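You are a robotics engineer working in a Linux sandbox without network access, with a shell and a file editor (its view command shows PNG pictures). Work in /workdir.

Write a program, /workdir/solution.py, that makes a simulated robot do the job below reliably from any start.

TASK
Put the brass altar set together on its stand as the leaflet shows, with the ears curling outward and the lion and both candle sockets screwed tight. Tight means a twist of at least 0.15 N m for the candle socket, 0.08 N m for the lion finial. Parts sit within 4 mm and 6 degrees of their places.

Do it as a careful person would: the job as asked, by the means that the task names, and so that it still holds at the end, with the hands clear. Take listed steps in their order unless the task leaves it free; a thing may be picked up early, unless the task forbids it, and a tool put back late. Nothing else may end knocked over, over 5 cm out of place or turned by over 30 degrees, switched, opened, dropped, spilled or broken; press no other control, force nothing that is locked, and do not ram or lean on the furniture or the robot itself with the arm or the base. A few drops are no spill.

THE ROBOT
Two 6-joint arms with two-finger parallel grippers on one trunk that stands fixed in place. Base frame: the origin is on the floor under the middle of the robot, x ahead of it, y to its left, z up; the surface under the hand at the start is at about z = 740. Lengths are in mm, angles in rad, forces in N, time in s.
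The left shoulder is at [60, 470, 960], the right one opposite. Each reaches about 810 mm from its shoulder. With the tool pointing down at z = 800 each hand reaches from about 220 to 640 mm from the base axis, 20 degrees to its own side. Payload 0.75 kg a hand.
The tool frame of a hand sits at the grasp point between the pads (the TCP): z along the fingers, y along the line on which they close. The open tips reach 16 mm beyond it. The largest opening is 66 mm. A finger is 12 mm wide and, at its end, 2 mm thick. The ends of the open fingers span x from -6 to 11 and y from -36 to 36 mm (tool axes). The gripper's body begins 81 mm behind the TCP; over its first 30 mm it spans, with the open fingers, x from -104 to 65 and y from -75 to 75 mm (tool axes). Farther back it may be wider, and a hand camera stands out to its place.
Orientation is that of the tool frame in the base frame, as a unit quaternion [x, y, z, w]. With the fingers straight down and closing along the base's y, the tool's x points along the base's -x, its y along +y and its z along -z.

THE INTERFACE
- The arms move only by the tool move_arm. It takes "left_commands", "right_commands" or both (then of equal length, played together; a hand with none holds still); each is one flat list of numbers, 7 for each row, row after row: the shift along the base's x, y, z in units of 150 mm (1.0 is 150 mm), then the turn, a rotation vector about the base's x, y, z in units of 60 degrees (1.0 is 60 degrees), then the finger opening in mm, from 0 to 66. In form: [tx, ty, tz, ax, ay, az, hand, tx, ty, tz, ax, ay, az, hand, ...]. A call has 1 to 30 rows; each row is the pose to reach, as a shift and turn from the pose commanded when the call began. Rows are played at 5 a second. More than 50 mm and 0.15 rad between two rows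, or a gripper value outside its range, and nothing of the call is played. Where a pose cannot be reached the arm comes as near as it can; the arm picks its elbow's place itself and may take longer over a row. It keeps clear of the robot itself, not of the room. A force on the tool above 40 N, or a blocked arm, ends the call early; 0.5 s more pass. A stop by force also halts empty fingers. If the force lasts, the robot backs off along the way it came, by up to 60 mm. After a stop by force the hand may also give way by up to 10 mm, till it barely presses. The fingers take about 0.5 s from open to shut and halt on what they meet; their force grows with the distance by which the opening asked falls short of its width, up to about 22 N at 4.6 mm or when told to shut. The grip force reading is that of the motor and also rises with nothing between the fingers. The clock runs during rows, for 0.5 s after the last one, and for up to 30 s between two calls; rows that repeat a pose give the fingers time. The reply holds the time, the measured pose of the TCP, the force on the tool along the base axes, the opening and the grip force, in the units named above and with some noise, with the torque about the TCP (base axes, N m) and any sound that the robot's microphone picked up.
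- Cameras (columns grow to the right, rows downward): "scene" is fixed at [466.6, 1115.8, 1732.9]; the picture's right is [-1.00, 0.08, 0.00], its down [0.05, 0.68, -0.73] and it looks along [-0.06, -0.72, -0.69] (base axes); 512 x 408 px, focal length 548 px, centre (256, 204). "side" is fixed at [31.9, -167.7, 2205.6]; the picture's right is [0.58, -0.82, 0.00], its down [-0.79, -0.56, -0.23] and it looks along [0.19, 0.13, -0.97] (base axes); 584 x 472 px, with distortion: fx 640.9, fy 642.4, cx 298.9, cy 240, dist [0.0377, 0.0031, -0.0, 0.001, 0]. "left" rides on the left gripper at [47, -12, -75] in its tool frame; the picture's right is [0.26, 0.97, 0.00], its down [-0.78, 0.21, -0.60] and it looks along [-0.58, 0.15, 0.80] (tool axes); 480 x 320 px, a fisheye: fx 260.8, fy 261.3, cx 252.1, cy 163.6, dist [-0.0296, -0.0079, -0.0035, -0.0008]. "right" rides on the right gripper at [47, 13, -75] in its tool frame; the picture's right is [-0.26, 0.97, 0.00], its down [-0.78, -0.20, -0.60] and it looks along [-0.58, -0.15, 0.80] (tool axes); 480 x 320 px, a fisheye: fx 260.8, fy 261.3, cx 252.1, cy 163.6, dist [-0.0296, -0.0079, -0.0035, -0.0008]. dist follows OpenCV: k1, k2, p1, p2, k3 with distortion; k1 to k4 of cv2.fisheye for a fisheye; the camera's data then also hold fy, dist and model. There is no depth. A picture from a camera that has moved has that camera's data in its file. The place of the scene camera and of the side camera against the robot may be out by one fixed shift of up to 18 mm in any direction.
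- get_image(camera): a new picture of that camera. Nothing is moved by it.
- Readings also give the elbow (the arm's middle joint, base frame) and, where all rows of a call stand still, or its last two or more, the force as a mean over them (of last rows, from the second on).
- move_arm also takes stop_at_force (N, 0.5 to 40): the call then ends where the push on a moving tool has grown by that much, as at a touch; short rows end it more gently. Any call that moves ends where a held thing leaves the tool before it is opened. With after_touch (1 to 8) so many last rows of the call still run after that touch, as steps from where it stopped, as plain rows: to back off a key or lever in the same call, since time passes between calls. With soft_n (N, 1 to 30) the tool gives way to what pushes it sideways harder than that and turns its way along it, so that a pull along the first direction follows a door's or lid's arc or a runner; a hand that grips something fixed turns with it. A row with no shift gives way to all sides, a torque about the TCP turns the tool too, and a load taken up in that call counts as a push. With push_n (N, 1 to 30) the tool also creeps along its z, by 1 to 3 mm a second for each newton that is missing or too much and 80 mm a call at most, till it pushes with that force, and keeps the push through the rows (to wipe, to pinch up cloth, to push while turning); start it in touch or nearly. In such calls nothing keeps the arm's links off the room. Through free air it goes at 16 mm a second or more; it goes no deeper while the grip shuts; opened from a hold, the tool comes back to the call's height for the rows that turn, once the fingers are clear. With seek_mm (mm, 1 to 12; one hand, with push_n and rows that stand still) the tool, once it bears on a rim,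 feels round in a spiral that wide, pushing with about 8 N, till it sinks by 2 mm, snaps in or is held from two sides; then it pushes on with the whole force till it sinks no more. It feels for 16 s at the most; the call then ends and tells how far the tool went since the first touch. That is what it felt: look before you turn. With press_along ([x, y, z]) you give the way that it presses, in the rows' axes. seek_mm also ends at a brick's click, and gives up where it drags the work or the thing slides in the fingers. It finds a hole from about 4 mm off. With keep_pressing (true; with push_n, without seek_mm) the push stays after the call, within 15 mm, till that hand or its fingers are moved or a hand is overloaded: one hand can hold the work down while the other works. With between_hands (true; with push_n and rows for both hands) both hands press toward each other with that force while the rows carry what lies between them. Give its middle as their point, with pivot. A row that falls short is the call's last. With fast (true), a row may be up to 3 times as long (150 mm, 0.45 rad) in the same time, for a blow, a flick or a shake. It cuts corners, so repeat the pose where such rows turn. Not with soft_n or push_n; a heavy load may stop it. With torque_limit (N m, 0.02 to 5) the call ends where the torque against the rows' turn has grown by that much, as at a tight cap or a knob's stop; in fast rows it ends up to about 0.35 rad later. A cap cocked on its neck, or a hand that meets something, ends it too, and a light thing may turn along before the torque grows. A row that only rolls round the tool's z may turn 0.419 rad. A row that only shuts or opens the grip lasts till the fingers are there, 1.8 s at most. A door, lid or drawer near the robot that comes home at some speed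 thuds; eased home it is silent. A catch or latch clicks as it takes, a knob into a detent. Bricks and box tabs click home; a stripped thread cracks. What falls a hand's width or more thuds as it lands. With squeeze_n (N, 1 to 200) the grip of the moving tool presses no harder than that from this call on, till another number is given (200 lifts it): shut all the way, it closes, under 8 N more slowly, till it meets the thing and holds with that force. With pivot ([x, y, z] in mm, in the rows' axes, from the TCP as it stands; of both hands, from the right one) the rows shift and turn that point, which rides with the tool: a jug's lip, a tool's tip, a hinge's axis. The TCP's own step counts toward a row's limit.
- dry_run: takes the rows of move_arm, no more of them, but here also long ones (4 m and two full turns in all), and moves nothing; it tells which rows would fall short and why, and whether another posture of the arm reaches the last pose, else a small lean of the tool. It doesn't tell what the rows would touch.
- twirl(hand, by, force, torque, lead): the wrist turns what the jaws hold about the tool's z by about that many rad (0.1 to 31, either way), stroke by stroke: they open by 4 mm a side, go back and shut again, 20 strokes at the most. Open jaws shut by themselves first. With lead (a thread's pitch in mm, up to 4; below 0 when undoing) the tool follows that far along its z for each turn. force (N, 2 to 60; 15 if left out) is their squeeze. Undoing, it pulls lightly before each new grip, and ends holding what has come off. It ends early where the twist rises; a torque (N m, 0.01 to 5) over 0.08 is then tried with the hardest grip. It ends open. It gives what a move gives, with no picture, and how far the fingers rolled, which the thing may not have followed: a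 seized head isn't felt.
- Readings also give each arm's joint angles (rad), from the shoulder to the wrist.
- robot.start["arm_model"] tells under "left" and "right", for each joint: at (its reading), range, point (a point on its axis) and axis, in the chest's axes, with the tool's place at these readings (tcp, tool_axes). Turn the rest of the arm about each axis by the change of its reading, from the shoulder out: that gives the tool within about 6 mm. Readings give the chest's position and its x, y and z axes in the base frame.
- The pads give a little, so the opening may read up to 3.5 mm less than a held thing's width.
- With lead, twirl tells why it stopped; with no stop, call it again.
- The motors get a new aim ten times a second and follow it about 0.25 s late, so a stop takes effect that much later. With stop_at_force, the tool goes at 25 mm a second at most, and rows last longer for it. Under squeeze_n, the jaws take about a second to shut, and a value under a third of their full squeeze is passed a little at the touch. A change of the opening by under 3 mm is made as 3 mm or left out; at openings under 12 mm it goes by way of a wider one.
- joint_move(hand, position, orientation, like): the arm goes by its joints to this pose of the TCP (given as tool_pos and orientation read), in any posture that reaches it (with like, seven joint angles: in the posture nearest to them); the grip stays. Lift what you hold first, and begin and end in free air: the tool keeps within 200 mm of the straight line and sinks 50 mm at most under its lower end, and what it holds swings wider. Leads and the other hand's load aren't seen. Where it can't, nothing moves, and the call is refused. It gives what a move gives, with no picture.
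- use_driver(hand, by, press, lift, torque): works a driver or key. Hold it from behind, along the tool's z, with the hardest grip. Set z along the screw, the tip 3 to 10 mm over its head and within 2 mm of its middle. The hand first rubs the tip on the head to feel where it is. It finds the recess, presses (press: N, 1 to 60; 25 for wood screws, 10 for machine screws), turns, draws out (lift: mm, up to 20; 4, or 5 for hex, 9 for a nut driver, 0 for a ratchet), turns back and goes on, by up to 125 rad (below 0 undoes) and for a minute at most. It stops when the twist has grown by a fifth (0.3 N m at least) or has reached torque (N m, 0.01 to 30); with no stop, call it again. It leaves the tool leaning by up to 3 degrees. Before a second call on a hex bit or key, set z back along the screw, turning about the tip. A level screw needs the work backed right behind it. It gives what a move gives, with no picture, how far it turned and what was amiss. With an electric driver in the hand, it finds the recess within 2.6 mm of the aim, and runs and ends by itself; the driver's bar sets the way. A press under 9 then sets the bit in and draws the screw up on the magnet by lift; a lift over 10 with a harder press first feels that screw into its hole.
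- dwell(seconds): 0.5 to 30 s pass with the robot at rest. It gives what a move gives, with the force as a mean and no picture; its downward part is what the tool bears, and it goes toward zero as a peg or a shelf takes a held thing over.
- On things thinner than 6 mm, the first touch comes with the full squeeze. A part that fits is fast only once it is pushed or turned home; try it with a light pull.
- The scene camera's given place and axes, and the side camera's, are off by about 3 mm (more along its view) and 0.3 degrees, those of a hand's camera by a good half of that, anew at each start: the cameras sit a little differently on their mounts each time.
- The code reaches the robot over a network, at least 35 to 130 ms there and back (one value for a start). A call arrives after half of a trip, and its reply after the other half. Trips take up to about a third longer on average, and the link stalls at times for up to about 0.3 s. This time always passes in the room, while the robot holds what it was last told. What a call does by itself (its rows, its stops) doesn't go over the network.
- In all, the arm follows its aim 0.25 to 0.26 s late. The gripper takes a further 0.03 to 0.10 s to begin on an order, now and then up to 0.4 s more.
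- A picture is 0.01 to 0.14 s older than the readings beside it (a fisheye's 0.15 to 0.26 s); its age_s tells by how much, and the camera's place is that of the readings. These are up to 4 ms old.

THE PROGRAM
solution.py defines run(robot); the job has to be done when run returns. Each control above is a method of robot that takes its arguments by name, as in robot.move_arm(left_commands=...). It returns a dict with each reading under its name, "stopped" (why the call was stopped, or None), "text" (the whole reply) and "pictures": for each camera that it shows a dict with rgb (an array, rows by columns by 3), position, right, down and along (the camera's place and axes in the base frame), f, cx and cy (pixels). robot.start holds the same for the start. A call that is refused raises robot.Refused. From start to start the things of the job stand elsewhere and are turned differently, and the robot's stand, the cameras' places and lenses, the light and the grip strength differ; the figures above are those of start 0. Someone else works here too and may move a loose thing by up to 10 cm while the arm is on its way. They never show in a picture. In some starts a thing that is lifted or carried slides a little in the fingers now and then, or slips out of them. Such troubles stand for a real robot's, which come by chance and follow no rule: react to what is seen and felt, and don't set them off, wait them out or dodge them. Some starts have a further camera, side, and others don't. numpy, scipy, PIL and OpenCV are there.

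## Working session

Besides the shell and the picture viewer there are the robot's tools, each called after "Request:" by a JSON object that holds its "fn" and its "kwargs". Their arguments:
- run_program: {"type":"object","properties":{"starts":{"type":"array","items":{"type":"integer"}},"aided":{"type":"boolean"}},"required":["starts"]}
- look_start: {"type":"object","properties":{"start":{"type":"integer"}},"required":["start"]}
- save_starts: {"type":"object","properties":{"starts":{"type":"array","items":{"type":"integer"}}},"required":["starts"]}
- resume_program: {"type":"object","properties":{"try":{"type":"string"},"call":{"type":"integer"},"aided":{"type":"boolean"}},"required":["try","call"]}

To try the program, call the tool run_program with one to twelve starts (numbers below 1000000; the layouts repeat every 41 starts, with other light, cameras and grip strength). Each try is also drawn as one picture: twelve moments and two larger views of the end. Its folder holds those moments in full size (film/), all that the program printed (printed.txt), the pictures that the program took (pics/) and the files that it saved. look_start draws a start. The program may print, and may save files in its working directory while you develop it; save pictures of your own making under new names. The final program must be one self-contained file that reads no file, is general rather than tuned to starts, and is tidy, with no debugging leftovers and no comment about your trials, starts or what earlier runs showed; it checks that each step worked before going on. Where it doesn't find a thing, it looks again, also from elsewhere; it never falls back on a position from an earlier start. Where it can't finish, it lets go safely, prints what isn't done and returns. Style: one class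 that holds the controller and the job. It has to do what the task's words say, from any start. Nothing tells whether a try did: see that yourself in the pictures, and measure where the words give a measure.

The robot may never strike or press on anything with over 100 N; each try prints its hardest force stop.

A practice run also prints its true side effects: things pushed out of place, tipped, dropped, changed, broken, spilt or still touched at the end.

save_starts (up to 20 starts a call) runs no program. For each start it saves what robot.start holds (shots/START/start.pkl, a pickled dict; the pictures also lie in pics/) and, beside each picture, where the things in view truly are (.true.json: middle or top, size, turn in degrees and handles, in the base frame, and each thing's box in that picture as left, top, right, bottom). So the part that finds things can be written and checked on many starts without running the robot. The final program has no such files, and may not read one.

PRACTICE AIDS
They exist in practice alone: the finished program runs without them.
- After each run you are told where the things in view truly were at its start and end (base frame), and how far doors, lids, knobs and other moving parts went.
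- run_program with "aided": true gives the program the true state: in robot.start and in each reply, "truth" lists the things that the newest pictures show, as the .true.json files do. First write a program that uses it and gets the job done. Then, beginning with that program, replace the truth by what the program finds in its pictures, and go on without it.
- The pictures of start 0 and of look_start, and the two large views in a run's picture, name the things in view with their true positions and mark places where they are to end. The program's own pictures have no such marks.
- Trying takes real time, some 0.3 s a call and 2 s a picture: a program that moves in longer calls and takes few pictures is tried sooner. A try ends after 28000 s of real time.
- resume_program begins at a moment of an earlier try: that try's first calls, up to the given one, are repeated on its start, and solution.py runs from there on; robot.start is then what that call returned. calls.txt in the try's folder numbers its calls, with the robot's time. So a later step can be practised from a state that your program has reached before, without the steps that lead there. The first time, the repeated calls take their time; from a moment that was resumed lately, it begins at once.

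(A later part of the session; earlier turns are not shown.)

```bash
cd /workdir; cat src/f_plan.py
```

```text
    # ------------------------------------------------------------ planning

    def solids(self, without=()):
        """The solids of the things that stand about."""
        return self.ghosts + [entry for thing in self.things for entry in placed(thing.form.solids, thing.T)
                              if not (thing.lost or thing.holder or any(thing is other for other in without))]

    @contextlib.contextmanager
    def supposing(self, ghosts):
        """Plans as if these solids stood there already."""
        self.ghosts = list(ghosts)
        yield
        self.ghosts = []

    def fixed_solids(self, arm, parked=False):
        """The table, the robot's platform and the other arm, as it stands or at its rest."""
        other = self.other(arm)
        links = self.links(other, REST * MIRROR[other.hand] if parked else None)
        limbs = [(links[5] @ at(-20, 0, -105), np.array([88, 78, 122]), 30)]
        limbs += [(links[link] @ at(z=150), np.array([55, 55, 195]), 55) for link in (1, 2)]
        return [solid(2000, 2000, 0, TABLE_Z)] + ROBOT_SOLIDS + limbs

    def free_space(self, T, balls, solids):
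        """For each pose, how far balls that ride on it are from the solids and from things that aren't of the job."""
        cells = np.rint((carry(T, balls[:, :3]) - np.r_[GRID[0, 0], TABLE_Z + CELL]) / (2 * CELL)).astype(int)
        room = self.room[tuple(np.moveaxis(np.clip(cells, 0, np.array(self.room.shape) - 1), -1, 0))]
        return np.minimum(clearance(T, balls, solids), (room - balls[:, 3] - CELL).min(-1))

    def strain(self, arm, P, load=0.0, limit=LIFTING):
        """How awkward tool poses are for an arm's joints, and for its shoulder's motor under a load."""
        q = self.joints(arm, P)
        ends = (ramp(q - LOWER, *MARGINS[0]) + ramp(UPPER - q, *MARGINS[1])).sum(-1) + ramp(wrist_lead(q), 65, 100)
        if load > HEAVY:
            ends = ends + ramp(limit - weight_torques(q, load)[..., 1], 0, limit - LIFTING + 1.4)
        return 1.5 * ends + 2 * ramp(q[..., 4], 7 * DEG, 28 * DEG) + 0.15 * q[..., 3] ** 2 + 0.03 * q[..., 5] ** 2

    def crowding(self, arm, P, opening, thing, bases):
        """How closely the arm passes other things at these tool poses; the fingers may be near the thing's bases."""
        fixed, others = self.fixed_solids(arm, True), self.solids([thing, *bases])
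        below = [entry for base in bases for entry in placed(base.form.solids, base.T)]
        cost = 2 * ramp(self.free_space(P, GRIPPER_BALLS, fixed + others + below), 3, 25)
        rows = np.flatnonzero(np.isfinite(cost))
        P, fingers = P[rows], finger_balls(opening)
        links = self.links(arm, self.joints(arm, P))
        cost[rows] += (2 * ramp(self.free_space(P, fingers, others + fixed[1:]), 1.5, 14)
                       + 0.5 * ramp(clearance(P, fingers, below + fixed[:1]), 0, 5)
                       + sum(ramp(self.free_space(links[link], balls, fixed + others + below), 8, 35)
                             for link, balls in LINK_BALLS))
        return cost

    def grip_costs(self, arm, thing, places, holds, rise, bases=(), keep=24, limit=LIFTING):
        """The cost of each hold at each place, and of the way up from it, for each of the places' like turns."""
        P = places[:, None] @ np.array([hold.T for hold in holds])[:, None]
        stages = [(0, 0), (rise + 20, 0), (35, 35), (17, 17)] + [(h, 0) for h in np.arange(25, rise + 10, 30)]
        cost = self.strain(arm, P, thing.form.kg, limit)
        for stage in stages[1:3]:
            rows = np.isfinite(cost)
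            cost[rows] = np.maximum(cost[rows], self.strain(arm, raised(P[rows], *stage)))
        cost[cost > np.sort(cost, -1)[..., min(keep, cost.shape[-1]) - 1, None]] = np.inf
        widths, worst = np.array([hold.width for hold in holds])[:, None], np.zeros(cost.shape)
        for width, stage in itertools.product(np.unique(widths), stages):
            rows = np.isfinite(cost + worst) & (widths == width)
            if rows.any():
                worst[rows] = np.maximum(worst[rows], self.crowding(arm, raised(P[rows], *stage), opening_for(width),
                                                                    thing, bases))
        return cost + worst

    def goal(self, seat):
        if seat.base is None:
            return seat.T
        return (seat.base.thing.T if seat.base.thing else self.goal(seat.base)) @ seat.T

    def turns_at(self, seat, thing):
        """The ways in which a thing may be turned in a seat. The lion may face either ear."""
        count = 2 if thing.kind == "lion" and seat.base else thing.form.turns
        return at(yaw=np.arange(count) * 2 * np.pi / count)

    def bases_of(self, seat):
        """The things under a seat."""
        bases = [] if seat.base is None else [seat.base.thing] + self.bases_of(seat.base)
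        return bases + [s.thing for s in self.seats if seat.base is s.base and s.done and s.T[2, 3] < seat.T[2, 3]]

    def pick_costs(self, arm, thing, holds):
        """What each hold costs at a thing's like turns, and those turns. Weight beside a grip twists the pads."""
        places = thing.T @ at(yaw=np.arange(thing.form.turns) * 2 * np.pi / thing.form.turns)
        bases, rise = (self.bases_of(thing.seat), thing.seat.rise) if thing.seat else ([], 15)
        bases = bases + [self.rack] * (not self.rack.lost and thing.kind in RACKED)
        levers = length((np.array([hold.point for hold in holds]) - thing.form.mesh.V.mean(0)) @ thing.T[:2, :3].T)
        costs = self.grip_costs(arm, thing, places[None], holds, rise, bases)[0]
        return costs + (thing.form.kg * levers[:, None] / 8) ** 2, places

    def seat_costs(self, arm, thing, seat, holds):
        places = self.goal(seat) @ self.turns_at(seat, thing)
        return self.grip_costs(arm, thing, places[None], holds, seat.rise, self.bases_of(seat), limit=LOWERING)[0]

    def sway(self, arm, thing, seat, holds, starts):
        """The cost of tilting a heavy thing, which would swing in the pads, on the way from its start to a seat."""
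        tools = np.array([hold.T for hold in holds])[:, None]
        first = self.joints(arm, starts[..., None, :, :] @ tools)
        last = self.joints(arm, self.goal(seat) @ self.turns_at(seat, thing) @ tools)
        tilt = lean_of(self.tool(arm, (first + last) / 2) @ inverse(tools))
        return (thing.form.kg > HEAVY) * (tilt / (28 * DEG)) ** 2

    @staticmethod
    def grip_on(thing):
        """The hold in which a thing truly is."""
        return Rec(T=inverse(thing.T), width=thing.holder.hold.width)

    def spare_places(self, thing, count):
        """Poses at which a thing could be set down on the table."""
        form = thing.form
        cells = GRID[::2, ::2][self.bare > form.mesh.radius + 15]
        cells = cells[(cells[:, 0] > 240) & (length(cells - (400, 0)) < 520)]
        cells = cells[self.rng.permutation(len(cells))[:12 * count]]
        apart = clearance(at(*cells.T, TABLE_Z + 10), np.zeros((1, 4)), self.solids([thing]), 150.0)
        cells = cells[apart > form.footing + 22][:count]
        yaws = self.rng.uniform(0, 2 * np.pi, len(cells))
        return at(*cells.T, TABLE_Z, yaws) @ self.rng.choice(form.steady, len(cells))

    def relay_costs(self, thing, holds):
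        """Places on the table, and what each hold costs each arm there."""
        places = self.spare_places(thing, 60 if thing.form.turns > 2 else 240)
        turned = places[:, None] @ at(yaw=np.arange(thing.form.turns) * 2 * np.pi / thing.form.turns)
        costs = [self.grip_costs(arm, thing, turned, holds, 15, keep=2).min(2) for arm in self.arms]
        return places, np.stack(costs, 1)

    def swap_costs(self, thing, holds):
        """Poses in the air, and for each pair of a left and a right hold the best pose to change hands and its cost."""
        count = 1500
        poses = pose(self.rng.uniform((280, -200, 860), (560, 250, 1060), (count, 3)),
                     Rotation.from_quat(self.rng.normal(size=(count, 4))).as_rotvec())
        tools, solids = np.array([hold.T for hold in holds]), self.solids([thing])
        costs, hand = [], np.r_[GRIPPER_BALLS[::2], finger_balls(30)[::4]]
        for arm in self.arms:
            P = poses @ tools[:, None]
            cost = self.strain(arm, P)
            cost[cost > 1.5] = np.inf
            rows = np.isfinite(cost)
            space = self.free_space(P[rows], hand, solids + self.fixed_solids(arm)[:-3])
            cost[rows] += self.strain(arm, raised(P[rows], 0, 45)) + ramp(space, 35, 40)
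            costs.append(cost + 0.004 * (poses[:, 2, 3] - 860))
        balls = [np.r_[GRIPPER_BALLS + [0, 0, 0, 10], finger_balls(opening_for(hold.width)), finger_balls(hold.width)]
                 for hold in holds]
        spots = [carry(hold.T, b[:, :3]) for hold, b in zip(holds, balls)]
        total, best = np.full((2, len(holds), len(holds)), np.inf)
        for h, k in itertools.product(range(len(holds)), repeat=2):
            both = costs[0][h] + costs[1][k]
            if tools[h, :3, 2] @ tools[k, :3, 2] < 0.2 and both.min() < 3:
                apart = (cdist(spots[h], spots[k]) - balls[h][:, 3:] - balls[k][:, 3]).min()
                total[h, k], best[h, k] = both.min() + ramp(apart, 3, 10), both.argmin()
        return poses[np.where(np.isfinite(total), best, 0).astype(int)], total

    def pinches(self, arm, thing):
        """The best of many level pinches across the middle of a small lying thing, which may turn in them. They may
        be a little off the middle where the arm gets no farther."""
        points = carry(thing.T, thing.form.mesh.V)
        middle, low, high = (points.min(0) + points.max(0)) / 2, (-4, -9, 0, 0, 0), (4, 9, 4, 360 * DEG, 50 * DEG)
        ahead, side, up, yaw, pitch = self.rng.uniform(low, high, (120000, 5)).T
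        P = at(*middle, yaw) @ pose(np.c_[ahead, side, up], pitch[:, None] * [0, -1, 0]) @ DOWN @ at(-2.5, 0, -12)
        own = 1.5 + np.minimum(ahead - 2, 0) ** 2 / 6 + side ** 2 / 60 + up ** 2 / 10
        cost = self.strain(arm, P)
        rows = np.flatnonzero(np.isfinite(cost))[:5000]
        P, own, cost = P[rows], own[rows], cost[rows]
        own += ramp(clearance(P, finger_balls(66), placed(thing.form.solids, thing.T)), 0, 6)
        cost += own + self.crowding(arm, P, 66, thing, [])
        least, back = 0.75 * np.ptp(thing.form.mesh.V, axis=0).min(), inverse(thing.T)
        return [Rec(T=back @ P[k], point=carry(back, middle), width=52, least=least, cost=own[k])
                for k in np.argsort(cost)[:min(12, np.isfinite(cost).sum())]]

    def pinch_leg(self, arm, thing, places, onward):
        """The best way to pinch a lying thing and lay it down with the same side up, where it can be taken well."""
        holds, alike = self.pinches(arm, thing), places[:, 2, :3] @ thing.T[2, :3] > 0.9
        if not (holds and alike.any()):
            return Rec(cost=np.inf)
        costs = self.grip_costs(arm, thing, np.r_[thing.T[None], places[alike]][:, None], holds, 15)[..., 0]
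        costs = costs[0] + costs[1:] + onward[alike, None] + [hold.cost + self.shun(thing, arm, hold) for hold in holds]
        p, h = np.unravel_index(np.argmin(costs), costs.shape)
        return Rec(cost=costs[p, h], arm=arm, hold=holds[h], seat=spot_at(places[alike][p]))

    def slide_leg(self, thing, ends, ghosts):
        """The best way to drag a thing straight along the table, to where it can be lifted."""
        form, count = thing.form, 400
        moves = at(*self.rng.uniform(-260, 260, (2, count)), 0, self.rng.normal(0, 15, count) * DEG)
        places = about(pose(thing.T[:3, 3]), moves) @ thing.T
        ways = np.array([between(thing.T, place, np.linspace(0, 1, 16)) for place in places])
        cells = np.rint((ways[:, -1, :2, 3] - GRID[0, 0]) / (2 * CELL)).astype(int)
        space = self.free_space(ways[:, 1:], form.balls, self.solids([thing]) + ROBOT_SOLIDS).min(1)
        keep = (space > 5) & (self.bare[tuple(np.clip(cells, 0, np.array(self.bare.shape) - 1).T)] > 45)
        ways, turns = ways[keep], at(yaw=np.arange(form.turns) * 2 * np.pi / form.turns)
        holds, legs = form.drags, [Rec(cost=np.inf)]
        if not len(ways):
            return legs[0]
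        with self.supposing(ghosts):
            onward = np.min([self.grip_costs(arm, thing, ways[:, -1, None] @ turns, form.holds, 15).min(2) + end
                             for arm, end in zip(self.arms, ends)], (0, 2))
        onward += (RELAY_COST + ramp(space[keep], 5, 20) + 0.005 * length(moves[keep, :3, 3])
                   + 2 * abs(yaw_of(moves[keep])))
        for arm, turn in itertools.product(self.arms, turns):
            costs = self.grip_costs(arm, thing, ways[:, ::5] @ turn, holds, -10, limit=DRAGGING).max(2)
            costs += onward[:, None] + [hold.cost + self.shun(thing, arm, hold) for hold in holds]
            for p, h in np.argwhere(costs <= costs.min(initial=1e3))[:1]:
                legs.append(Rec(cost=costs[p, h], arm=arm, hold=holds[h], slide=(turn, ways[p, -1])))
        return min(legs, key=lambda leg: leg.cost)

    def shun(self, thing, arm, hold):
        """The cost of a grip for the times that it has failed."""
        return 0.7 * sum(entry[0] is thing and entry[1] is arm and abs(entry[2].T - hold.T)[:3, :3].max() < 0.1
                         and length(entry[2].T[:3, 3] - hold.T[:3, 3]) < 3 for entry in self.shunned)

    def plan(self, thing, seat, relay=True, ghosts=()):
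        """The cheapest way for a thing to its seat: straight, or with changes of grip on the table or in the air.
        Gives the cost and the first leg: its arm and hold, and the seat, or the pose and hold to change hands in.
        Without a seat, the thing is to go to a place on the table where it can be taken in spite of the ghosts."""
        holds = list(thing.form.holds)
        own = np.array([hold.cost for hold in holds])
        if thing.holder:
            holds.append(self.grip_on(thing))
            own, picks = np.r_[own, np.inf], np.full((2, len(holds)), np.inf)
            picks[HANDS.index(thing.holder.hand), -1], starts = 0, [self.where(thing)] * 2
        else:
            options = [self.pick_costs(arm, thing, holds) for arm in self.arms]
            picks = np.array([costs.min(1) + own for costs, _ in options])
            starts = [places[costs.argmin(1)] for costs, places in options]
        picks += [[self.shun(thing, arm, hold) for hold in holds] for arm in self.arms]
        ends, direct = np.full((2,) + picks.shape, np.inf)
        for a, arm in enumerate(self.arms if seat else ()):
            costs = self.seat_costs(arm, thing, seat, holds)
            ends[a], direct[a] = costs.min(1), picks[a] + (costs + self.sway(arm, thing, seat, holds, starts[a])).min(1)
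        a, h = np.unravel_index(np.argmin(direct), direct.shape)
        legs = [Rec(cost=direct[a, h] + 2.2 * (thing.holder.misses if thing.holder else 0), arm=self.arms[a],
                    hold=holds[h], seat=seat)]
        if relay and legs[0].cost > RELAY_COST + 1.5:
            with self.supposing(ghosts):
                places, there = self.relay_costs(thing, holds)
            poses, swaps = self.swap_costs(thing, holds)
            swaps = np.array([swaps, swaps.T]) + (RELAY_COST if seat and thing.form.kg < HEAVY else np.inf)
            way = RELAY_COST + 0.002 * length(places[:, :3, 3] - self.where(thing)[:3, 3])
            onward = ends if seat else np.zeros(ends.shape)
            for _ in range(3):
                rest = way + (there + own + onward).min((1, 2))
                by_table = there + rest[:, None, None]
                by_air = swaps + (own + onward[::-1])[:, None]
                onward = np.minimum(onward, np.minimum(by_table.min(0, initial=np.inf), by_air.min(2)))
            if len(places):
                p, a, h = np.unravel_index(np.argmin(by_table + picks), by_table.shape)
                legs.append(Rec(cost=by_table[p, a, h] + picks[a, h], arm=self.arms[a], hold=holds[h],
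                                seat=spot_at(places[p])))
            a, h, k = np.unravel_index(np.argmin(by_air + picks[..., None]), by_air.shape)
            legs.append(Rec(cost=by_air[a, h, k] + picks[a, h], arm=self.arms[a], hold=holds[h],
                            swap=(poses[(h, k)[::1 - 2 * a]], holds[k])))
            awkward = not (thing.holder or thing.seat) and picks.min() > 2
            if awkward and thing.form.kg > HEAVY:
                legs.append(self.slide_leg(thing, own + onward, ghosts))
            elif awkward and lean_of(thing.T) > 1:
                legs += [self.pinch_leg(arm, thing, places, rest) for arm in self.arms]
        return min(legs, key=lambda leg: leg.cost)

    def best_stroke(self, seat):
        """The arm, the hold and the falling yaws, 5 degrees apart, of the best stroke for screwing a part."""
        thing, holds, options = seat.thing, seat.thing.form.thread.holds, []
        yaws = -np.arange(144) * 5 * DEG
        places = pose(thing.T[:3, 3]) @ at(yaw=yaws)
        for arm in self.arms:
            costs = self.grip_costs(arm, thing, places[None, :72], holds, -10, self.bases_of(seat), 72)
            for hold, cost in zip(holds, np.tile(costs[0], 2)):
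                smooth = np.r_[False, abs(np.diff(self.joints(arm, places @ hold.T), axis=0)).max(1) < 16 * DEG]
                for limit in (1.5, 2.5, 4.0):
                    first = 0
                    for k in range(144):
                        if cost[k] > limit or not smooth[k]:
                            first = k + 1
                        elif k - first >= 8:
                            effort = 30 / (k - first) + 0.35 * limit + 2 * hold.cost
                            options.append((effort, arm, hold, yaws[first:k + 1]))
        if not options:
            raise RuntimeError(f"no hand can turn the {thing.kind}")
        return min(options, key=lambda option: option[0])[1:]

    def level_ways(self, arm, q):
        """Stops on some ways to these joint angles along which the tool only turns about the upright."""
        start, end = self.tool(arm), self.tool(arm, q)
        yaw, shares, ways = yaw_of(end @ inverse(start)), np.linspace(0, 1, 10), []
        for turn, a, b in itertools.product((yaw, yaw - 2 * np.pi * np.sign(yaw)), *[(0, 25, 50, 90, 140)] * 2):
            spots = np.linspace(start[:3, 3] + a * UP, end[:3, 3] + b * UP, len(shares))
            ways.append(self.joints(arm, pose(spots) @ at(yaw=turn * shares) @ pose(-start[:3, 3]) @ start))
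        return ways

    def route(self, arm, q, opening):
        """The shortest of some ways to these joint angles that keeps clear of everything, and its room to spare.
        An empty hand keeps high; a load stays low, and a heavy one, which would swing in the pads, upright."""
        heavy = arm.held and arm.held.form.kg > HEAVY
        balls = np.r_[GRIPPER_BALLS, finger_balls(arm.gap if arm.held else max(opening, arm.gap))]
        if arm.held:
            balls = np.r_[balls, np.c_[carry(arm.held.T, arm.held.form.balls[:, :3]), arm.held.form.balls[:, 3]]]
        solids, lift = self.solids() + self.fixed_solids(arm), np.array([0, -1, 0.15, 0, 0.85, 0]) * DEG
        ways = [[arm.q + a * lift, q + b * lift] for a, b in itertools.product((0, 3, 6, 10, 15, 22, 30), repeat=2)]
        ways += [[end + self.rng.uniform(0, 35) * lift + self.rng.normal(0, size, 6) * [4, 6, 12, 10, 15, 15] * DEG
                  for end in (arm.q, q)] for size in np.linspace(0.3, 2, 120)]
        ways += self.level_ways(arm, q) if heavy else []
        ways = [np.array([arm.q, *np.clip(way, *ROOMY), q]) for way in ways]
        best = (-np.inf, None)
        for stops in sorted(ways, key=lambda way: length(np.diff(way, axis=0) * [3, 3, 2, 1, 1, 0.5]).sum()):
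            count = np.ceil(length(np.diff(stops, axis=0) * [3, 3, 2, 1, 1, 0.6]) / (6 * DEG)).astype(int) + 1
            way = np.concatenate([np.linspace(*ends, n) for *ends, n in zip(stops, stops[1:], count)])
            links = self.links(arm, way)
            space = np.min([self.free_space(links[link], b, solids) for link, b in LINK_BALLS + [(5, balls)]]
                           + [wrist_lead(way) - 45], 0)
            height = (carry(links[5], balls[:, :3])[..., 2] - balls[:, 3]).min(1) - TABLE_Z
            first, last = (length(links[5][:, :3, 3] - links[5][end, :3, 3]) for end in (0, -1))
            spare = space + 3 - np.minimum(np.minimum(space[0] + 0.15 * first, space[-1] + 0.15 * last), 28)
            if heavy:
                lean = np.arccos(np.clip((links[5] @ arm.held.T)[:, 2, 2], -1, 1))
                spare = np.minimum(spare, 0.5 * (16 - (lean - max(lean[0], lean[-1])) / DEG))
            elif not arm.held:
                wanted = np.minimum(np.minimum(height[0] + 0.6 * first, height[-1] + 0.6 * last), 190)
                spare = np.minimum(spare, 0.05 * (height - wanted + 30))
            best = max(best, (spare.min() + 3 * min(space.min() - min(space[0], space[-1], 3), 0), stops[1:]),
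                       key=lambda entry: entry[0])
            if best[0] >= 0:
                break
        return best

    def travel(self, arm, q, opening=None):
        opening = arm.opening if opening is None else opening
        spare, stops = self.route(arm, q, opening)
        if spare < -3: self.say("travel spare", round(spare, 1))  # dev
        if spare < -20:
            raise RuntimeError(f"the {arm.hand} arm has no free way")
        if self.swing(arm, stops, 24.0 if arm.held else 36.0, opening=opening):
            raise RuntimeError(f"the {arm.hand} arm was stopped on its way")

    def other(self, arm):
        return self.arms[arm is self.arms[0]]

    def park(self, arm):
        if not arm.held and abs(arm.q - REST * MIRROR[arm.hand]).max() > 6 * DEG:
            self.travel(arm, REST * MIRROR[arm.hand])

    def viewpoint(self, arm, points, shunned=(), steep=0.0, nearest=140.0):
        """Joint angles, with a free way there, at which an arm's camera shows some points well: from across the
        shunned lines of sight, and with a sight that falls by about so much. None if there are none."""
        count, middle = 8000, np.mean(points, 0)
        sight = unit(self.rng.normal(size=(count, 3)))
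        sight[:, 2] = -abs(sight[:, 2])
        far = self.rng.uniform(nearest, nearest + 300, count)
        right = unit(cross(sight, self.rng.normal(size=(count, 3))))
        eye = pose(middle - far[:, None] * sight)
        eye[:, :3, :3] = np.stack([right, cross(sight, right), sight], -1)
        P = eye @ pose(turn=(-14 * DEG, 0, 0)) @ inverse(arm.mount)
        q = self.joints(arm, P)
        cost = 0.5 * self.strain(arm, P) + far / 80 + 4 * (sight[:, 2] + steep) ** 2
        cost[((q < ROOMY[0]) | (q > ROOMY[1])).any(1)] = np.inf
        cost += sum(3 * (sight @ line) ** 2 for line in shunned)
        order = np.argsort(cost)[:500]
        order = order[np.isfinite(cost[order])]
        P, eye, cost = P[order], eye[order, :3, 3], cost[order]
        solids, q = self.solids() + self.fixed_solids(arm), self.joints(arm, P)
        links, other = self.links(arm, q), self.other(arm)
        for link, balls in LINK_BALLS + [(5, np.r_[GRIPPER_BALLS, finger_balls(66)])]:
            cost += ramp(self.free_space(links[link], balls, solids), 25, 40)
        balls = np.r_[GRIPPER_BALLS, finger_balls(other.gap)]
        spots = carry(self.tool(other), balls[:, :3])
        for point in points:
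            rays = unit(eye - point)
            reach = np.clip((spots - point) @ rays.T, 0, 500)
            miss = length((spots - point)[:, None] - reach[..., None] * rays) - balls[:, 3:]
            marks = pose(point + rays[:, None] * np.arange(16, 220, 6)[:, None])
            hidden = (miss.min(0) < 1) | (clearance(marks, np.zeros((1, 4)), self.solids(), 5.0).min(1) < 0)
            cost += 6.0 * hidden / len(points)
        return next((q[k] for k in np.argsort(cost)[:6] if np.isfinite(cost[k]) and self.route(arm, q[k], 66)[0] > -8),
                    None)
```

```bash
cd /workdir; cat src/d_parts.py
```

```text
from c_arm import *


# ---------------------------------------------------------------- the parts

def bored(profile, bore=4.6, n=36):
    top = profile[-1][1]
    return turned([(bore, 0)] + profile + [(bore, top), (bore - 0.8, top - 1)], n=n)


def grips(point, width, pitches, yaws=(0,), bite=6.0, cost=0.0):
    """Tool poses in a part's frame that pinch it level at a point, which lies bite beyond the TCP."""
    return [Rec(T=at(*point, yaw * DEG) @ pose(turn=(0, -pitch * DEG, 0)) @ DOWN @ at(-2.5, 0, -bite),
                point=np.array(point, float), width=width, least=max(width - 6, 0.4 * width),
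                cost=cost + 0.5 * (pitch * DEG) ** 2)
            for pitch in pitches for yaw in yaws]


def opening_for(width):
    return min(width + 16, 66)


def lying(shape, dip=0.0, roll=0.0):
    """A part's pose on its side over the origin, with its top dipping so many degrees."""
    T = pose(turn=(0, (90 + dip) * DEG, 0)) @ at(yaw=roll * DEG)
    points = carry(T, shape.V)
    return pose(-np.r_[points[:, :2].mean(0), points[:, 2].min()]) @ T


def part(pieces, solids, kg=0.0, turns=24, holds=(), sides=(), stands=True, thread=None, drags=()):
    """A kind of part. It looks the same after each of so many turns; sides are its ways to lie (dip, roll), the two
    steadiest first, and drags are holds that only serve to slide it along the table."""
    shape = mesh(pieces)
    holds = [hold for hold in holds if clearance(hold.T, GRIPPER_BALLS, solids) > 4]
    spots = np.r_[shape.V, shape.V[shape.Q].mean(1)]
    balls, apart = [], np.full(len(spots), np.inf)
    while len(balls) < 20 or apart.max() > 16 and len(balls) < 70:
        balls.append(np.r_[spots[apart.argmax()], 3.0])
        apart = np.minimum(apart, length(spots - balls[-1][:3]))
    rests = [np.eye(4)] * stands + [lying(shape, *side) for side in sides]
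    return Rec(mesh=shape, solids=solids, kg=kg, turns=turns, holds=holds, drags=holds + list(drags), thread=thread,
               balls=np.array(balls), rests=rests, steady=np.array(rests[:stands + 2 * (turns == 1)]),
               footing=length(carry(rests[0], shape.V)[:, :2]).max(), stuff=np.bincount(shape.stuff).argmax())


def threaded(turns, firm, press, height, width, bite, flats=None, purchase=1.0):
    """A part that runs down its thread in so many turns and is tight at a firm twist (N m, with a margin and at the
    least). It is pressed down (N, at first and at most) and turned by a grip at a height, at best with the fingers on
    flats at these angles. Purchase is the twist that its base takes for each N on it before it turns along."""
    return Rec(turns=turns, firm=firm, press=press, flats=flats, purchase=purchase,
               holds=grips((0, 0, height), width, (0, 8, 15, 25, 35, 45, 55, -8, -15, -25, -35, -45), bite=bite))


STAND_FLOOR, STAND_TOP, STICK_X, ROD_TOP = 24.2, 31.0, 138.2, 163.8
EAR_BAND = [(-4.5, 0, 4.5, 0), (-4.5, 19.3, 4.5, 19.3), (-6.1, 19.9, 7, 19.4), (0, 38.5, 13.8, 35.6),
            (2.3, 45.7, 13.7, 45.7), (1.2, 57.2, 12.4, 56.9), (4.1, 69, 14.8, 65.8), (11.9, 82.4, 16.8, 70),
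            (19.5, 84.7, 22.7, 67.7), (28.1, 82.2, 29.4, 72.9)]
FINGER_RINGS = [(-80.3, -14.1, 15.8, 7.9, 29), (-60.7, -16, 20.2, 6.4, 26.1), (-50.3, -23.8, 29.9, 6, 25.6),
                (-35.2, -19.1, 19.3, 4.9, 22.8), (-26.2, -16, 17.3, 4.1, 19.8), (16, -1.1, 8.8, 0, 1.5)]
FINGERS = [mesh([loft([[(x1, s * y1, z), (x0, s * y1, z), (x0, s * y0, z), (x1, s * y0, z)][::s]
                       for z, x0, x1, y0, y1 in FINGER_RINGS], DARK)]) for s in (1, -1)]
ANY_PITCH = (-90, -75, -60, -45, -30, -15, 0, 15, 30, 45, 60, 75, 90)

KINDS = {
    "stand": part(
        [boxy([(1, 1, 11), (190, 58, 11), (190, 58, STAND_TOP), (175, 41, STAND_TOP)], WOOD, capped=False),
         boxy([(97, 54, STAND_TOP), (43.2, 32.2, STAND_TOP), (43.2, 32.2, STAND_FLOOR), (1, 1, STAND_FLOOR)],
              [WOOD, WOOD, RED], capped=False)]
        + [turned([(52, STAND_TOP), (37.4, STAND_TOP), (37.4, STAND_FLOOR), (1, STAND_FLOOR)], [WOOD, WOOD, RED], 48,
                  at(x), False) for x in (-STICK_X, STICK_X)],
        [solid(190, 58, 0, STAND_TOP)], turns=2),
    "rack": part([boxy([(100, 30, 0), (100, 30, 24)], PINE)], [solid(100, 30, 0, 24)], turns=2),
    "burner": part(
        [boxy([(41.1, 30.2, 0), (41.1, 30.2, 9)]),
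         boxy([(29.9, 16.9, 34.8, 11.9), (42.2, 30.8, 36.6, 15.5), (50.6, 33.1, 53.4, 21), (52.8, 36.4, 62.8, 22.5),
               (49.6, 33.7, 73, 21.3), (38.5, 26.1, 87.7, 16.8), (38.6, 26.2, 97.3, 16.2), (40.2, 27.6, 100.9, 17.3),
               (40.6, 28, 102.6, 18.7), (35.9, 25, 102.7, 16.2), (34.8, 24.6, 86.4, 14.6)])]
        + [boxy([(9, 7.8, 54.3), (9, 7.8, 76.9), (5.5, 4.7, 76.9), (5.5, 4.7, 60)], place=at(x)) for x in (-59.2, 59.2)]
        + [turned([(5.2, 9), (5.2, 35)], n=12, place=at(x, y)) for x in (-30, 30) for y in (-20, 20)],
        [solid(41, 30, 0, 40), solid(53, 36.5, 36, 78, 21), solid(41, 28, 78, 103, 16), solid(68, 8, 54, 77)],
        0.5, 2, grips((0, 0, 95), 56, (-55, -45, -30, -15, 0, 15, 30, 45, 55, 65), bite=6),
        drags=[hold for z, pitch in ((95, 0), (95, 20), (95, 35), (98, 43), (101, 50), (103, 60))
               for hold in grips((37.5, 0, z), 5, {pitch, -pitch}, (90, 270), 9, 1.0 + (z - 95) / 5)]
        + grips((61, 0, 67), 16, (30, 45, 60, 75), (180,), 11, 1.0)
        + grips((64, 0, 67), 16, (45, 52, 60, 68, 75), (167, 193), 11, 1.8)),
    "ear": part(
        [loft([[(x1, 3.8, z1), (x0, 3.8, z0), (x0, -3.8, z0), (x1, -3.8, z1)] for x0, z0, x1, z1 in EAR_BAND], BRASS)],
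        [solid(10, 4, 0, 66, x=4), solid(13, 4, 66, 85, x=16)],
        0.06, 1, grips((6.5, 0, 55), 7.5, ANY_PITCH, (0, 180), 8) + grips((10, 0, 69), 7.5, ANY_PITCH, (0, 180), 8, 0.7)
        + grips((4, 0, 29), 7.5, (-135, -110, -90, -70, 70, 90, 110, 135), (0, 180), 8, 0.3)
        + grips((7, 0, 52), 11.5, (-120, -105, -90, -75, -60, 60, 75, 90, 105, 120), (90, 270), 14, 1.5),
        [(0, 90), (0, -90), (-18.9, 0), (11.7, 180)], stands=False),
    "lid": part(
        [boxy([(35, 23, 0, 14.8), (35, 23.5, 5.9, 13), (39.6, 27.2, 6, 17.3), (40.6, 28.1, 15.8, 18.6),
               (35.4, 23.9, 20.3, 14.4), (27.4, 19.2, 28.4, 12), (13.2, 11.9, 33.9, 6.7)]),
         turned([(2.1, 30), (2.1, 42.6)], STEEL, 12)],
        [solid(41, 28, 0, 19, 16), solid(29, 20, 19, 33, 12), drum(3, 33, 43)],
        0.12, 2, grips((0, 0, 13.5), 56, (-45, -30, -15, 0, 15, 30, 45, 55), bite=12)
        + grips((0, 0, 40), 4, (-45, -30, 0, 30, 45, 60), range(0, 180, 20), 14, 2.0)),
    "lion": part(
        [turned([(3.5, 4), (3.8, 0), (13.8, 0), (13.8, 9.5)]), blob((-3.5, 0, 18.7), (12.1, 9, 7.8), 1.6),
         blob((3.4, 0, 25.5), (8.7, 8.6, 9.1)), blob((4.2, 0, 37.5), (9.5, 9.6, 11.5), -2.4),
         blob((12.5, 0, 36.9), (5.7, 5, 4.1)), blob((-12.5, 0, 28.6), (3.8, 3.7, 10.6))]
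        + [blob((5.2, y, 48.1), (2.3, 2.3, 2.3)) for y in (-7.8, 7.8)]
        + [loft([circle(2.5, 9.5, 12) + (10.9, y, 0), circle(2.5, 27, 12) + (7.9, y, 0)], BRASS) for y in (-6.1, 6.1)],
        [drum(14, 0, 10), solid(17, 10, 10, 50, 9, x=1)],
        0.08, 1, grips((0, 0, 6), 27.6, (-135, -110, -90, -75, -60, -50, -40, -32, 32, 40, 50, 60, 75, 90, 110, 135),
                       (60, 75, 90, 105, 120, 240, 255, 270, 285, 300), 10)
        + grips((0, 0, 5.5), 26, (-45, -30, -15, 0, 15, 30, 45, 60), (-22.5, 22.5, 157.5, 202.5), 12.5),
        [(7.5, 90), (7.5, -90)],
        thread=threaded(6, (0.21, 0.15), (11, 14), 5.5, 27, 12.5, np.array([-22.5, 22.5]) * DEG)),
    "foot": part(
        [turned([(35, 0), (36, 8.5), (32, 8.7), (32.5, 12.1), (27.2, 15.4), (19, 21.6), (12.6, 29.4), (12.2, 35.7),
                 (13.2, 37.6), (14.3, 40), (13.4, 41.8)], n=48), turned([(2.8, 38), (2.8, ROD_TOP)], STEEL, 16)],
        [drum(36, 0, 14), drum(22, 14, 24), drum(14.5, 24, 42), drum(3, 42, 164)],
        0.3, 24, grips((0, 0, 100), 6, ANY_PITCH, bite=8) + grips((0, 0, 37), 27, ANY_PITCH, bite=10)
        + grips((0, 0, 125), 6, (-75, -68, -60, 60, 68, 75), bite=11, cost=0.5), [(11.4, 0)]),
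    "baluster": part(
        [bored([(13.4, 0), (14.7, 1.9), (17.5, 6.3), (19.8, 12.2), (20.5, 17.1), (19.2, 23.9), (16.8, 29.1),
                (12.6, 36.5), (11.9, 42.1), (12.5, 46)])],
        [drum(20.5, 0, 30), drum(14, 30, 46)],
        0.15, 24, grips((0, 0, 20), 41, ANY_PITCH, bite=8) + grips((0, 0, 41), 25, ANY_PITCH, bite=10), [(10, 0)]),
    "catcher": part(
        [bored([(11.9, 0), (19.6, 3), (31.1, 8.2), (42.4, 12.2), (42.7, 13.3), (30, 9.1), (18, 6), (10.2, 6.6),
                (10.4, 22.6), (12, 25.1), (12.6, 26)], n=48)],
        [drum(20, 0, 7), drum(43, 7, 13.5), drum(12.6, 13, 26)],
        0.12, 24, grips((0, 0, 20), 23, (-45, -30, -15, 0, 15, 30, 45, 55), bite=10)),
    "sleeve": part(
        [bored([(12.4, 0), (12.5, 3.6), (9.2, 7.8), (9.8, 16.5), (11.9, 19.7), (9.1, 25.1), (10.3, 32.6),
                (11.8, 36.3), (12.5, 40)])],
        [drum(12.5, 0, 40)], 0.06, 24, grips((0, 0, 24), 23, ANY_PITCH, bite=8), [(0, 0)]),
    "socket": part(
        [turned([(12.4, 0), (13.4, 11.8), (12.3, 13.5), (13.1, 29.6), (15.2, 31.6), (15.6, 32), (10.3, 32),
                 (10.3, 15)])],
        [drum(13.5, 0, 29), drum(15.6, 29, 32)], 0.06, 24, grips((0, 0, 19), 27, ANY_PITCH, bite=9), [(-4, 0)],
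        thread=threaded(4, (0.25, 0.17), (10, 25), 20, 28, 11, purchase=0.0125)),
    "candle": part(
        [turned([(7.8, 0), (7.8, 65.6), (3.1, 71.9)], RED, 24)],
        [drum(8, 0, 76)], 0.015, 24,
        grips((0, 0, 52), 16, ANY_PITCH, bite=8)
        + grips((0, 0, 31), 16, (-105, -90, -75, -60, 60, 75, 90, 105), bite=8), [(0, 0)]),
}
RACK_SLOTS = [("candle", -80), ("ear", -32.3), ("ear", 23.6), ("candle", 80)]
RACKED = ("ear", "candle")
RACK_FLOOR = 5.0


def spot_at(T):
    """A place on the table, as a seat."""
    return Rec(base=None, T=T, rise=0.0, play=2.0, rest=0.0, snug=False)


def seats_on(stand):
    """The parts' places in the leaflet's order. A part enters its seat from rise above it, has some play there, and
    stays at rest above it until it is screwed down. A snug one has to be pressed home."""
    def seat(kind, base, T, rise, play, rest=0.0, snug=False):
        seats.append(Rec(kind=kind, base=base, T=T, rise=rise, play=play, rest=rest, snug=snug, thing=None,
                         turn=np.eye(4), turned=0.0, run=0.0, done=False))
        return seats[-1]

    seats, ground = [], Rec(thing=stand, base=None, done=True)
    burner = seat("burner", ground, at(z=STAND_FLOOR), 6.8, 1.5)
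    for yaw in (0, np.pi):
        seat("ear", burner, at(yaw=yaw) @ at(59.2, 0, 58.8), 18.2, 0.8)
    seat("lion", seat("lid", burner, at(z=96.4), 6.2, 1.0), at(z=34.6, yaw=5 * DEG), 8.0, 0.6, 6.2)
    feet = [seat("foot", ground, at(x, 0, STAND_FLOOR), 6.8, 1.0) for x in (-STICK_X, STICK_X)]
    for kind, z in (("baluster", 41.8), ("catcher", 87.8), ("sleeve", 113.8)):
        for foot in feet:
            seat(kind, foot, at(z=z), ROD_TOP - z, 0.8)
    for socket in [seat("socket", foot, at(z=153.8), ROD_TOP - 153.8, 0.6, 3.8) for foot in feet]:
        seat("candle", socket, at(z=15), 17, 1.2, snug=True)
    return seats
```

```bash
cd /workdir; sed -n 1,330p src/g_work.py
```

```text
    # ------------------------------------------------------------ looking

    def survey(self):
        """Pictures of the whole table from both hands."""
        cams = []
        for arm, other in (self.arms, self.arms[::-1]):
            self.swing(other, [REST * MIRROR[other.hand]], opening=66)
            for q in SURVEY * MIRROR[arm.hand]:
                self.swing(arm, [q], opening=66)
                cams.append(self.picture(arm))
        return cams

    def study(self, cams):
        if not self.find_stand(cams):
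            raise RuntimeError("the stand isn't to be seen")
        self.search(cams)
        self.reabsorb(cams)
        self.search(cams)
        self.search(cams, split=True)
        self.map_room([self.pose_camera(cam) for cam in cams])

    def follow(self, cams, thing, reach):
        """Fits a thing to the last of these pictures. Where they bear it out clearly better after a shift within a
        reach, it is taken to have shifted. Notes how well they bear it out."""
        before, frame, start = self.belief(), PADS if thing.holder else pose(thing.T[:3, 3]), thing.T
        self.loosen([thing], 0.02 * SLIDE * bool(thing.holder) if reach is None else 0.07 * reach, frame)
        self.absorb(cams[-1], [thing])
        stay = thing.proof = self.borne_out(cams, thing)
        if reach is None or stay > (0.9 if thing.holder else 0.55):
            return
        best = self.belief()
        self.believe(before)
        carrier, shape = self.tool(thing.holder) if thing.holder else np.eye(4), thing.form.mesh
        views = [self.pose_camera(cam, thing) for cam in cams]
        poses = [best_pose(views, shape, carrier @ start, carrier @ frame, reach, self.rng, 5)[0]]
        poses += [raised(carrier @ start, share * reach[5]) for share in (-1.4, -0.9, -0.45, 0.5, 1.1) if reach[5] > 2]
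        if thing.holder:
            poses += [carrier @ about(frame, pose(turn=(0, side * reach[1], 0))) @ start for side in (-0.5, 0.5)]
        for T in poses:
            self.believe(before)
            self.put(thing, inverse(carrier) @ T, np.minimum(0.2 * reach, spread(3, 1.5)), thing.holder, frame)
            for cam in cams:
                self.absorb(cam, [thing])
            proof = self.borne_out(cams, thing)
            if proof > max(stay + 0.1 + 0.13 / len(cams), thing.proof, 0.25 * (reach is not FAR_SLIDE)):
                thing.proof, best = proof, self.belief()
        self.believe(best)
        if thing.proof > stay: self.say("shifted", thing.kind, round(stay, 2), round(thing.proof, 2), twist_of(inverse(frame) @ thing.T @ inverse(start) @ frame) / spread(1, 1))  # dev

    def look(self, arm, thing=None, reach=None, also=()):
        """Takes a picture and learns from it; a thing may be sought in it within a reach. A loose thing that several
        pictures in a row don't show has been moved."""
        cam = self.picture(arm)
        self.absorb(cam, [other for other in self.things if other is not thing])
        if thing:
            self.follow([*also, cam], thing, reach)
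        for other in self.things:
            if not (other is thing or other.lost or other.holder or other.seat or other.fit is None):
                other.missed = (other.missed + 1) * (other.fit < 0.15 and self.borne_out([cam], other) < 0.1)
                if other.missed > 2:
                    self.lose(other)
                    if other is self.stand:
                        raise RuntimeError("the stand has been moved")
        return cam

    def lose(self, thing):
        """Notes that a thing isn't where it was. The rack and what stands in it are lost together."""
        self.say("lost", thing.kind, thing.T[:3, 3])  # dev
        rack = self.rack
        racked = [rack] + [other for other in self.things[2:] if not (other.lost or other.holder or rack.lost)
                           and (abs(carry(inverse(rack.T), other.T[:3, 3])) < (100, 20, 12)).all()]
        for other in racked if any(thing is other for other in racked) else [thing]:
            other.lost = True
        self.unseat(thing)

    def seek(self, thing):
        """Looks for a lost thing round the place where it was last, then all over the table, and then closely at
        whatever shows its colour."""
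        cams, free = [], [arm for arm in self.arms if not arm.held]

        def seen_near(x, y):
            spot, lines = np.array([x, y, TABLE_Z + 20]), []
            for arm in sorted(free, key=lambda arm: length(SHOULDER[arm.hand][:3, 3] - spot)):
                self.park(self.other(arm))
                for steep in (1.0, 0.75, 0.75):
                    q = self.viewpoint(arm, [spot], lines[-2:], steep, 260.0)
                    if q is not None:
                        self.travel(arm, q, 66)
                        cams.append(self.look(arm))
                        lines.append(unit((spot - cams[-1].T[:3, 3]) * [1, 1, 0]))
                if self.found(cams, thing):
                    return True
            return False

        if thing.T[0, 3] and seen_near(*thing.T[:2, 3]):
            return
        for arm in free[::-1]:
            self.park(self.other(arm))
            for q in SURVEY * MIRROR[arm.hand]:
                if self.route(arm, q, 66)[0] > -8:
                    self.travel(arm, q, 66)
                    cams.append(self.look(arm))
            if self.found(cams, thing):
                return
        blobs = self.blobs([self.pose_camera(cam) for cam in cams], (thing.form.stuff,), 7, False)
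        if not any(seen_near(*blob.middle) for blob in sorted(blobs, key=lambda blob: -len(blob.cells))[:4]):
            raise RuntimeError(f"the {thing.kind} isn't to be seen")

    def found(self, cams, thing):
        for split in (False, True):
            if cams and thing.lost:
                self.search(cams, split)
        if not thing.lost: self.say("found", thing.kind, thing.T[:3, 3], "lean", round(lean_of(thing.T) / DEG))  # dev
        return not thing.lost

    # ------------------------------------------------------------ taking and placing

    def move(self, arm, *goals, **options):
        """A straight move that has to get there."""
        stopped = self.line(arm, *goals, **options)
        if stopped or length(self.tool(arm)[:3, 3] - goals[-1][:3, 3]) > 9:
            raise RuntimeError(f"the {arm.hand} hand was stopped short")

    def settle(self, arm, target, within, tries=3):
        """Brings the tool to a pose, as closely as its readings tell."""
        for _ in range(tries):
            miss = twist_of(inverse(target) @ self.tool(arm))
            if length(miss[3:]) < within and length(miss[:3]) < 1.2 * within * DEG:
                break
            self.move(arm, target, speed=12.0)

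    def leave(self, arm):
        """Takes a hand out of the narrow place that it is in."""
        steps, arm.way_out = arm.way_out, []
        goals = list(itertools.accumulate(steps, lambda T, step: raised(T, *step), initial=self.tool(arm)))[1:]
        if goals:
            self.line(arm, *goals, speed=10.0)

    def reach_for(self, arm, thing, grasp, width, up):
        """Brings the open fingers round a thing, to the tool pose grasp in its frame, and looks at it on the way."""
        reach = spread((0, 0, 15 * (thing.form.turns < 3)), (12, 12, 0))
        reach = SLIDE if thing.holder else 0.3 * reach if thing.seat else reach
        known, back = self.where(thing), 35 if up else 45
        self.travel(arm, self.joints(arm, raised(known @ grasp, up, back)), opening_for(width))
        self.look(arm, thing, reach)
        self.say("near", thing.kind, round(thing.proof, 2), thing.fit and round(thing.fit, 2), "moved", twist_of(inverse(known) @ self.where(thing)) / spread(1, 1))  # dev
        self.check_place(thing, 0.35)
        self.settle(arm, raised(self.where(thing) @ grasp, up, back), 2.5)
        arm.way_out = [(up, back)]
        self.move(arm, self.where(thing) @ grasp, speed=10.0)
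        self.look(arm, thing, 0.4 * reach)
        self.say("at", round(thing.proof, 2), thing.fit and round(thing.fit, 2), "off", twist_of(inverse(self.where(thing) @ grasp) @ self.tool(arm)) / spread(1, 1))  # dev
        self.check_place(thing, 0.1)
        self.settle(arm, self.where(thing) @ grasp, 1.0, 2)

    def check_place(self, thing, least):
        """Checks that the last picture has shown a thing at its place, by its edges and its colour."""
        if not thing.holder and thing.fit is not None and thing.proof + 0.5 * thing.fit < least:
            self.lose(thing)
            raise RuntimeError(f"the {thing.kind} is no longer where it was")

    def shut(self, arm, thing, hold):
        """Shuts the fingers on a thing, and checks by their gap that they have it."""
        before = self.tool(arm)  # dev
        self.fingers(arm, 0)
        self.say("gap", arm.gap, "of", hold.width, "moved", twist_of(inverse(before) @ self.tool(arm))[3:])  # dev
        if not hold.least < arm.gap < hold.width + 6.5:
            raise RuntimeError(f"the fingers missed the {thing.kind}")

    def take_over(self, arm, thing, hold):
        """Notes that a thing now rides in the fingers, which have centred it."""
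        T = inverse(self.tool(arm)) @ self.where(thing)
        T = at(y=-carry(T, hold.point)[1]) @ T
        self.put(thing, T, spread((1.0, 1.5, 2.0), (0.8, 0.3, 0.6)), arm, pose(carry(T, hold.point)))
        arm.held, arm.hold, arm.first_gap, arm.misses = thing, hold, arm.gap, 0

    def unseat(self, thing):
        if thing.seat:
            thing.seat.thing, thing.seat.done, thing.seat = None, False, None

    def left_behind(self, cam, thing, start):
        """Whether a picture shows a thing that was to be lifted rather at its start, with the fingers higher up on
        it."""
        before, holder, proof = self.belief(), thing.holder, thing.proof
        if clearance(self.where(thing), np.r_[holder.hold.point, 1][None], placed(thing.form.solids, start)) > 0:
            return False
        self.set_down(thing, start, 3.0)
        self.follow([cam], thing, spread((2, 2, 0), (12, 12, 0)))
        if thing.proof > max(proof, 0.2) + 0.15:
            return True
        self.believe(before)
        thing.holder, thing.proof = holder, proof
        return False

    def pick(self, arm, thing, hold):
        costs, places = self.pick_costs(arm, thing, [hold])
        grasp = inverse(thing.T) @ places[costs.argmin()] @ hold.T
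        self.park(self.other(arm))
        self.shunned.append((thing, arm, hold))
        self.reach_for(arm, thing, grasp, hold.width, 35)
        self.shut(arm, thing, hold)
        start, seat = thing.T, thing.seat
        self.take_over(arm, thing, hold)
        self.unseat(thing)
        arm.way_out = [((seat.rise if seat else 15) + 20, 0)]
        if seat and seat.snug:
            return self.release(arm, seat)
        self.leave(arm)
        cam = self.look(arm, thing, SLIDE)
        self.say("held", round(thing.proof, 2), "in hand", twist_of(grasp @ thing.T) / spread(1, 1), "gap", arm.gap)  # dev
        if thing.proof < 0.4 and self.left_behind(cam, thing, start):
            arm.held, arm.way_out = None, [(35, 35)]
            raise RuntimeError(f"the {thing.kind} slid through the fingers")
        self.shunned.pop()

    def slide(self, arm, thing, hold, turn, place):
        """Drags a thing to another place on the table, with most of its weight on the hand."""
        self.park(self.other(arm))
        self.shunned.append((thing, arm, hold))
        self.reach_for(arm, thing, turn @ hold.T, hold.width, 35)
        self.shut(arm, thing, hold)
        start, grasp = self.tool(arm), inverse(thing.T) @ self.tool(arm)
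        arm.press = -6.0 * thing.form.kg
        self.line(arm, raised(start, 2), raised(place @ grasp, 2), speed=8.0, learn=False)
        self.say("slid", twist_of(inverse(place) @ self.tool(arm) @ inverse(grasp)) / spread(1, 1), "F", arm.force, "gap", arm.gap)  # dev
        arm.press, end = 0.0, self.tool(arm)
        self.line(arm, raised(end, start[2, 3] - end[2, 3] - 1), speed=5.0, learn=False)
        self.fingers(arm, opening_for(hold.width))
        T, known = self.tool(arm) @ inverse(grasp), thing.T
        self.set_down(thing, at(*T[:2, 3], known[2, 3], yaw_of(T @ inverse(known))) @ pose(-known[:3, 3]) @ known, 4.0)
        self.leave(arm)
        self.look(arm, thing, spread((0, 0, 20), (15, 15, 0)))
        self.say("dragged", round(thing.proof, 2), twist_of(inverse(place) @ thing.T) / spread(1, 1))  # dev
        self.shunned.pop()

    def hand_over(self, arm, T, hold):
        """Holds a thing out at a pose, where the other hand takes it."""
        thing, taker = arm.held, self.other(arm)
        self.park(taker)
        self.travel(arm, self.joints(arm, T @ inverse(thing.T)))
        self.look(arm, thing, SLIDE)
        self.settle(arm, T @ inverse(thing.T), 3.0)
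        self.reach_for(taker, thing, hold.T, hold.width, 0)
        self.shut(taker, thing, hold)
        taker.way_out, arm.way_out, arm.held = [], [(0, 45)], None
        self.take_over(taker, thing, hold)
        self.fingers(arm, opening_for(arm.hold.width))
        self.look(arm, thing, SLIDE)
        self.leave(arm)
        self.look(taker, thing, SLIDE)
        self.say("taken", round(thing.proof, 2), "in hand", twist_of(hold.T @ thing.T) / spread(1, 1), "gap", taker.gap)  # dev

    def check_load(self, arm):
        """Has the other hand see from the side how a thing sits in the fingers, where it may have slid far."""
        thing, viewer = arm.held, self.other(arm)
        own, T = self.look(arm, thing), self.where(thing)
        points = [T[:3, 3], carry(T, thing.form.mesh.middle)]
        q = self.viewpoint(viewer, points, [unit(points[1] - own.T[:3, 3])], 0.3, 200.0)
        if q is not None:
            self.travel(viewer, q, 66)
            self.follow([own, self.look(viewer, thing, FAR_SLIDE, [own])], thing, SLIDE)
            self.say("load", round(thing.proof, 2), "moved", (self.where(thing) - T)[:3, 3])  # dev

    def offset(self, thing, seat):
        """Where a thing's foot is against its seat, along the base's axes."""
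        return self.where(thing)[:3, 3] - self.goal(seat)[:3, 3]

    def over(self, seat, thing, height):
        """The tool pose that has the held thing at a height over its seat."""
        return raised(self.goal(seat) @ seat.turn @ inverse(thing.T), height)

    def align(self, arm, seat, lines):
        """Brings the held thing just over its seat's mouth, while the other hand watches from the side, across
        the lines of sight that have been used."""
        thing, viewer = arm.held, self.other(arm)
        self.look(arm, thing, SLIDE)
        self.settle(arm, self.over(seat, thing, seat.rise + 7), 1.5, 2)
        own = self.look(arm, thing)
        foot = self.where(thing)[:3, 3]
        points = [foot + 4 * UP, foot - 11 * UP, carry(self.where(thing), thing.form.mesh.middle)]
        lines += [] if lines else [unit(foot - own.T[:3, 3])]
        q = self.viewpoint(viewer, points, lines[-2:], 0.3) if seat.base else None
        if q is not None:
            self.travel(viewer, q, 66)
            before, proof = self.offset(thing, seat), thing.proof  # dev
            cam = self.look(viewer, thing, SLIDE, [own])
            lines.append(unit(foot - cam.T[:3, 3]))
            self.say("view", round(proof, 2), round(thing.proof, 2), length(foot - cam.T[:3, 3]).round(), "cos", (lines[-1] @ lines[0]).round(2), "changed", self.offset(thing, seat) - before)  # dev
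        for attempt in range(6):
            self.move(arm, *(self.over(seat, thing, seat.rise + gap) for gap in (10, 3)), speed=5.0, rest=3)
            self.look(arm if q is None or attempt % 2 else viewer, thing)
            self.say("hover", self.offset(thing, seat) - seat.rise * UP, "lean", (lean_of(self.where(thing)) / DEG).round(1))  # dev
            miss, tilt = length(self.offset(thing, seat)[:2]), lean_of(inverse(self.goal(seat)) @ self.where(thing))
            if miss < seat.play * (1 + 0.1 * attempt) and tilt < (1.3 + 0.2 * attempt) * DEG:
                break

    def lower(self, arm, seat, height, speed):
        """Aims the held thing at a height over its seat, and returns the height that it is seen at."""
        thing = arm.held
        self.line(arm, self.over(seat, thing, height), speed=speed, learn=False)
        self.jog(seat)
        self.look(arm, thing, SLIDE)
        self.say("lowered", "off", self.offset(thing, seat), "lean", round(lean_of(self.where(thing)) / DEG, 1), "press", arm.press, "F", arm.force, "proof", round(thing.proof, 2))  # dev
        return self.offset(thing, seat)[2]

    def place(self, arm, seat):
        """Sets the held thing into its seat, or down on the table."""
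        thing, lines, depth = arm.held, [], seat.rise - seat.rest
        holds, arm.misses = [self.grip_on(thing)], arm.misses + 1
        costs = self.seat_costs(arm, thing, seat, holds) + self.sway(arm, thing, seat, holds, self.where(thing))
        seat.turn = self.turns_at(seat, thing)[costs[0].argmin()]
        self.park(self.other(arm))
        self.travel(arm, self.joints(arm, self.over(seat, thing, seat.rise + 20)))
        for _ in range(4):
            arm.way_out = [(max(25, seat.rise + 15), 0)]
            self.align(arm, seat, lines)
            height = self.lower(arm, seat, seat.rise - min(9, depth + 3), 3.0)
            if not seat.base or height < seat.rise - min(3, depth / 2):
                self.park(self.other(arm))
                if depth < 7 or seat.snug or any(self.lower(arm, seat, -push, 8.0) < push / 2 + 3 for push in (3, 8)):
                    return self.release(arm, seat)
            self.line(arm, self.over(seat, thing, seat.rise + 8), speed=6.0, learn=False)
        arm.way_out = [(20, 0)]
        raise RuntimeError(f"the {thing.kind} doesn't go in")

    def press_home(self, arm, seat):
        """Presses the held thing straight down into a snug seat, harder whenever it sticks."""
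        height, arm.press = self.offset(arm.held, seat)[2], 4.0
        for _ in range(10):
            if height < 1.5 or arm.press > 25:
```

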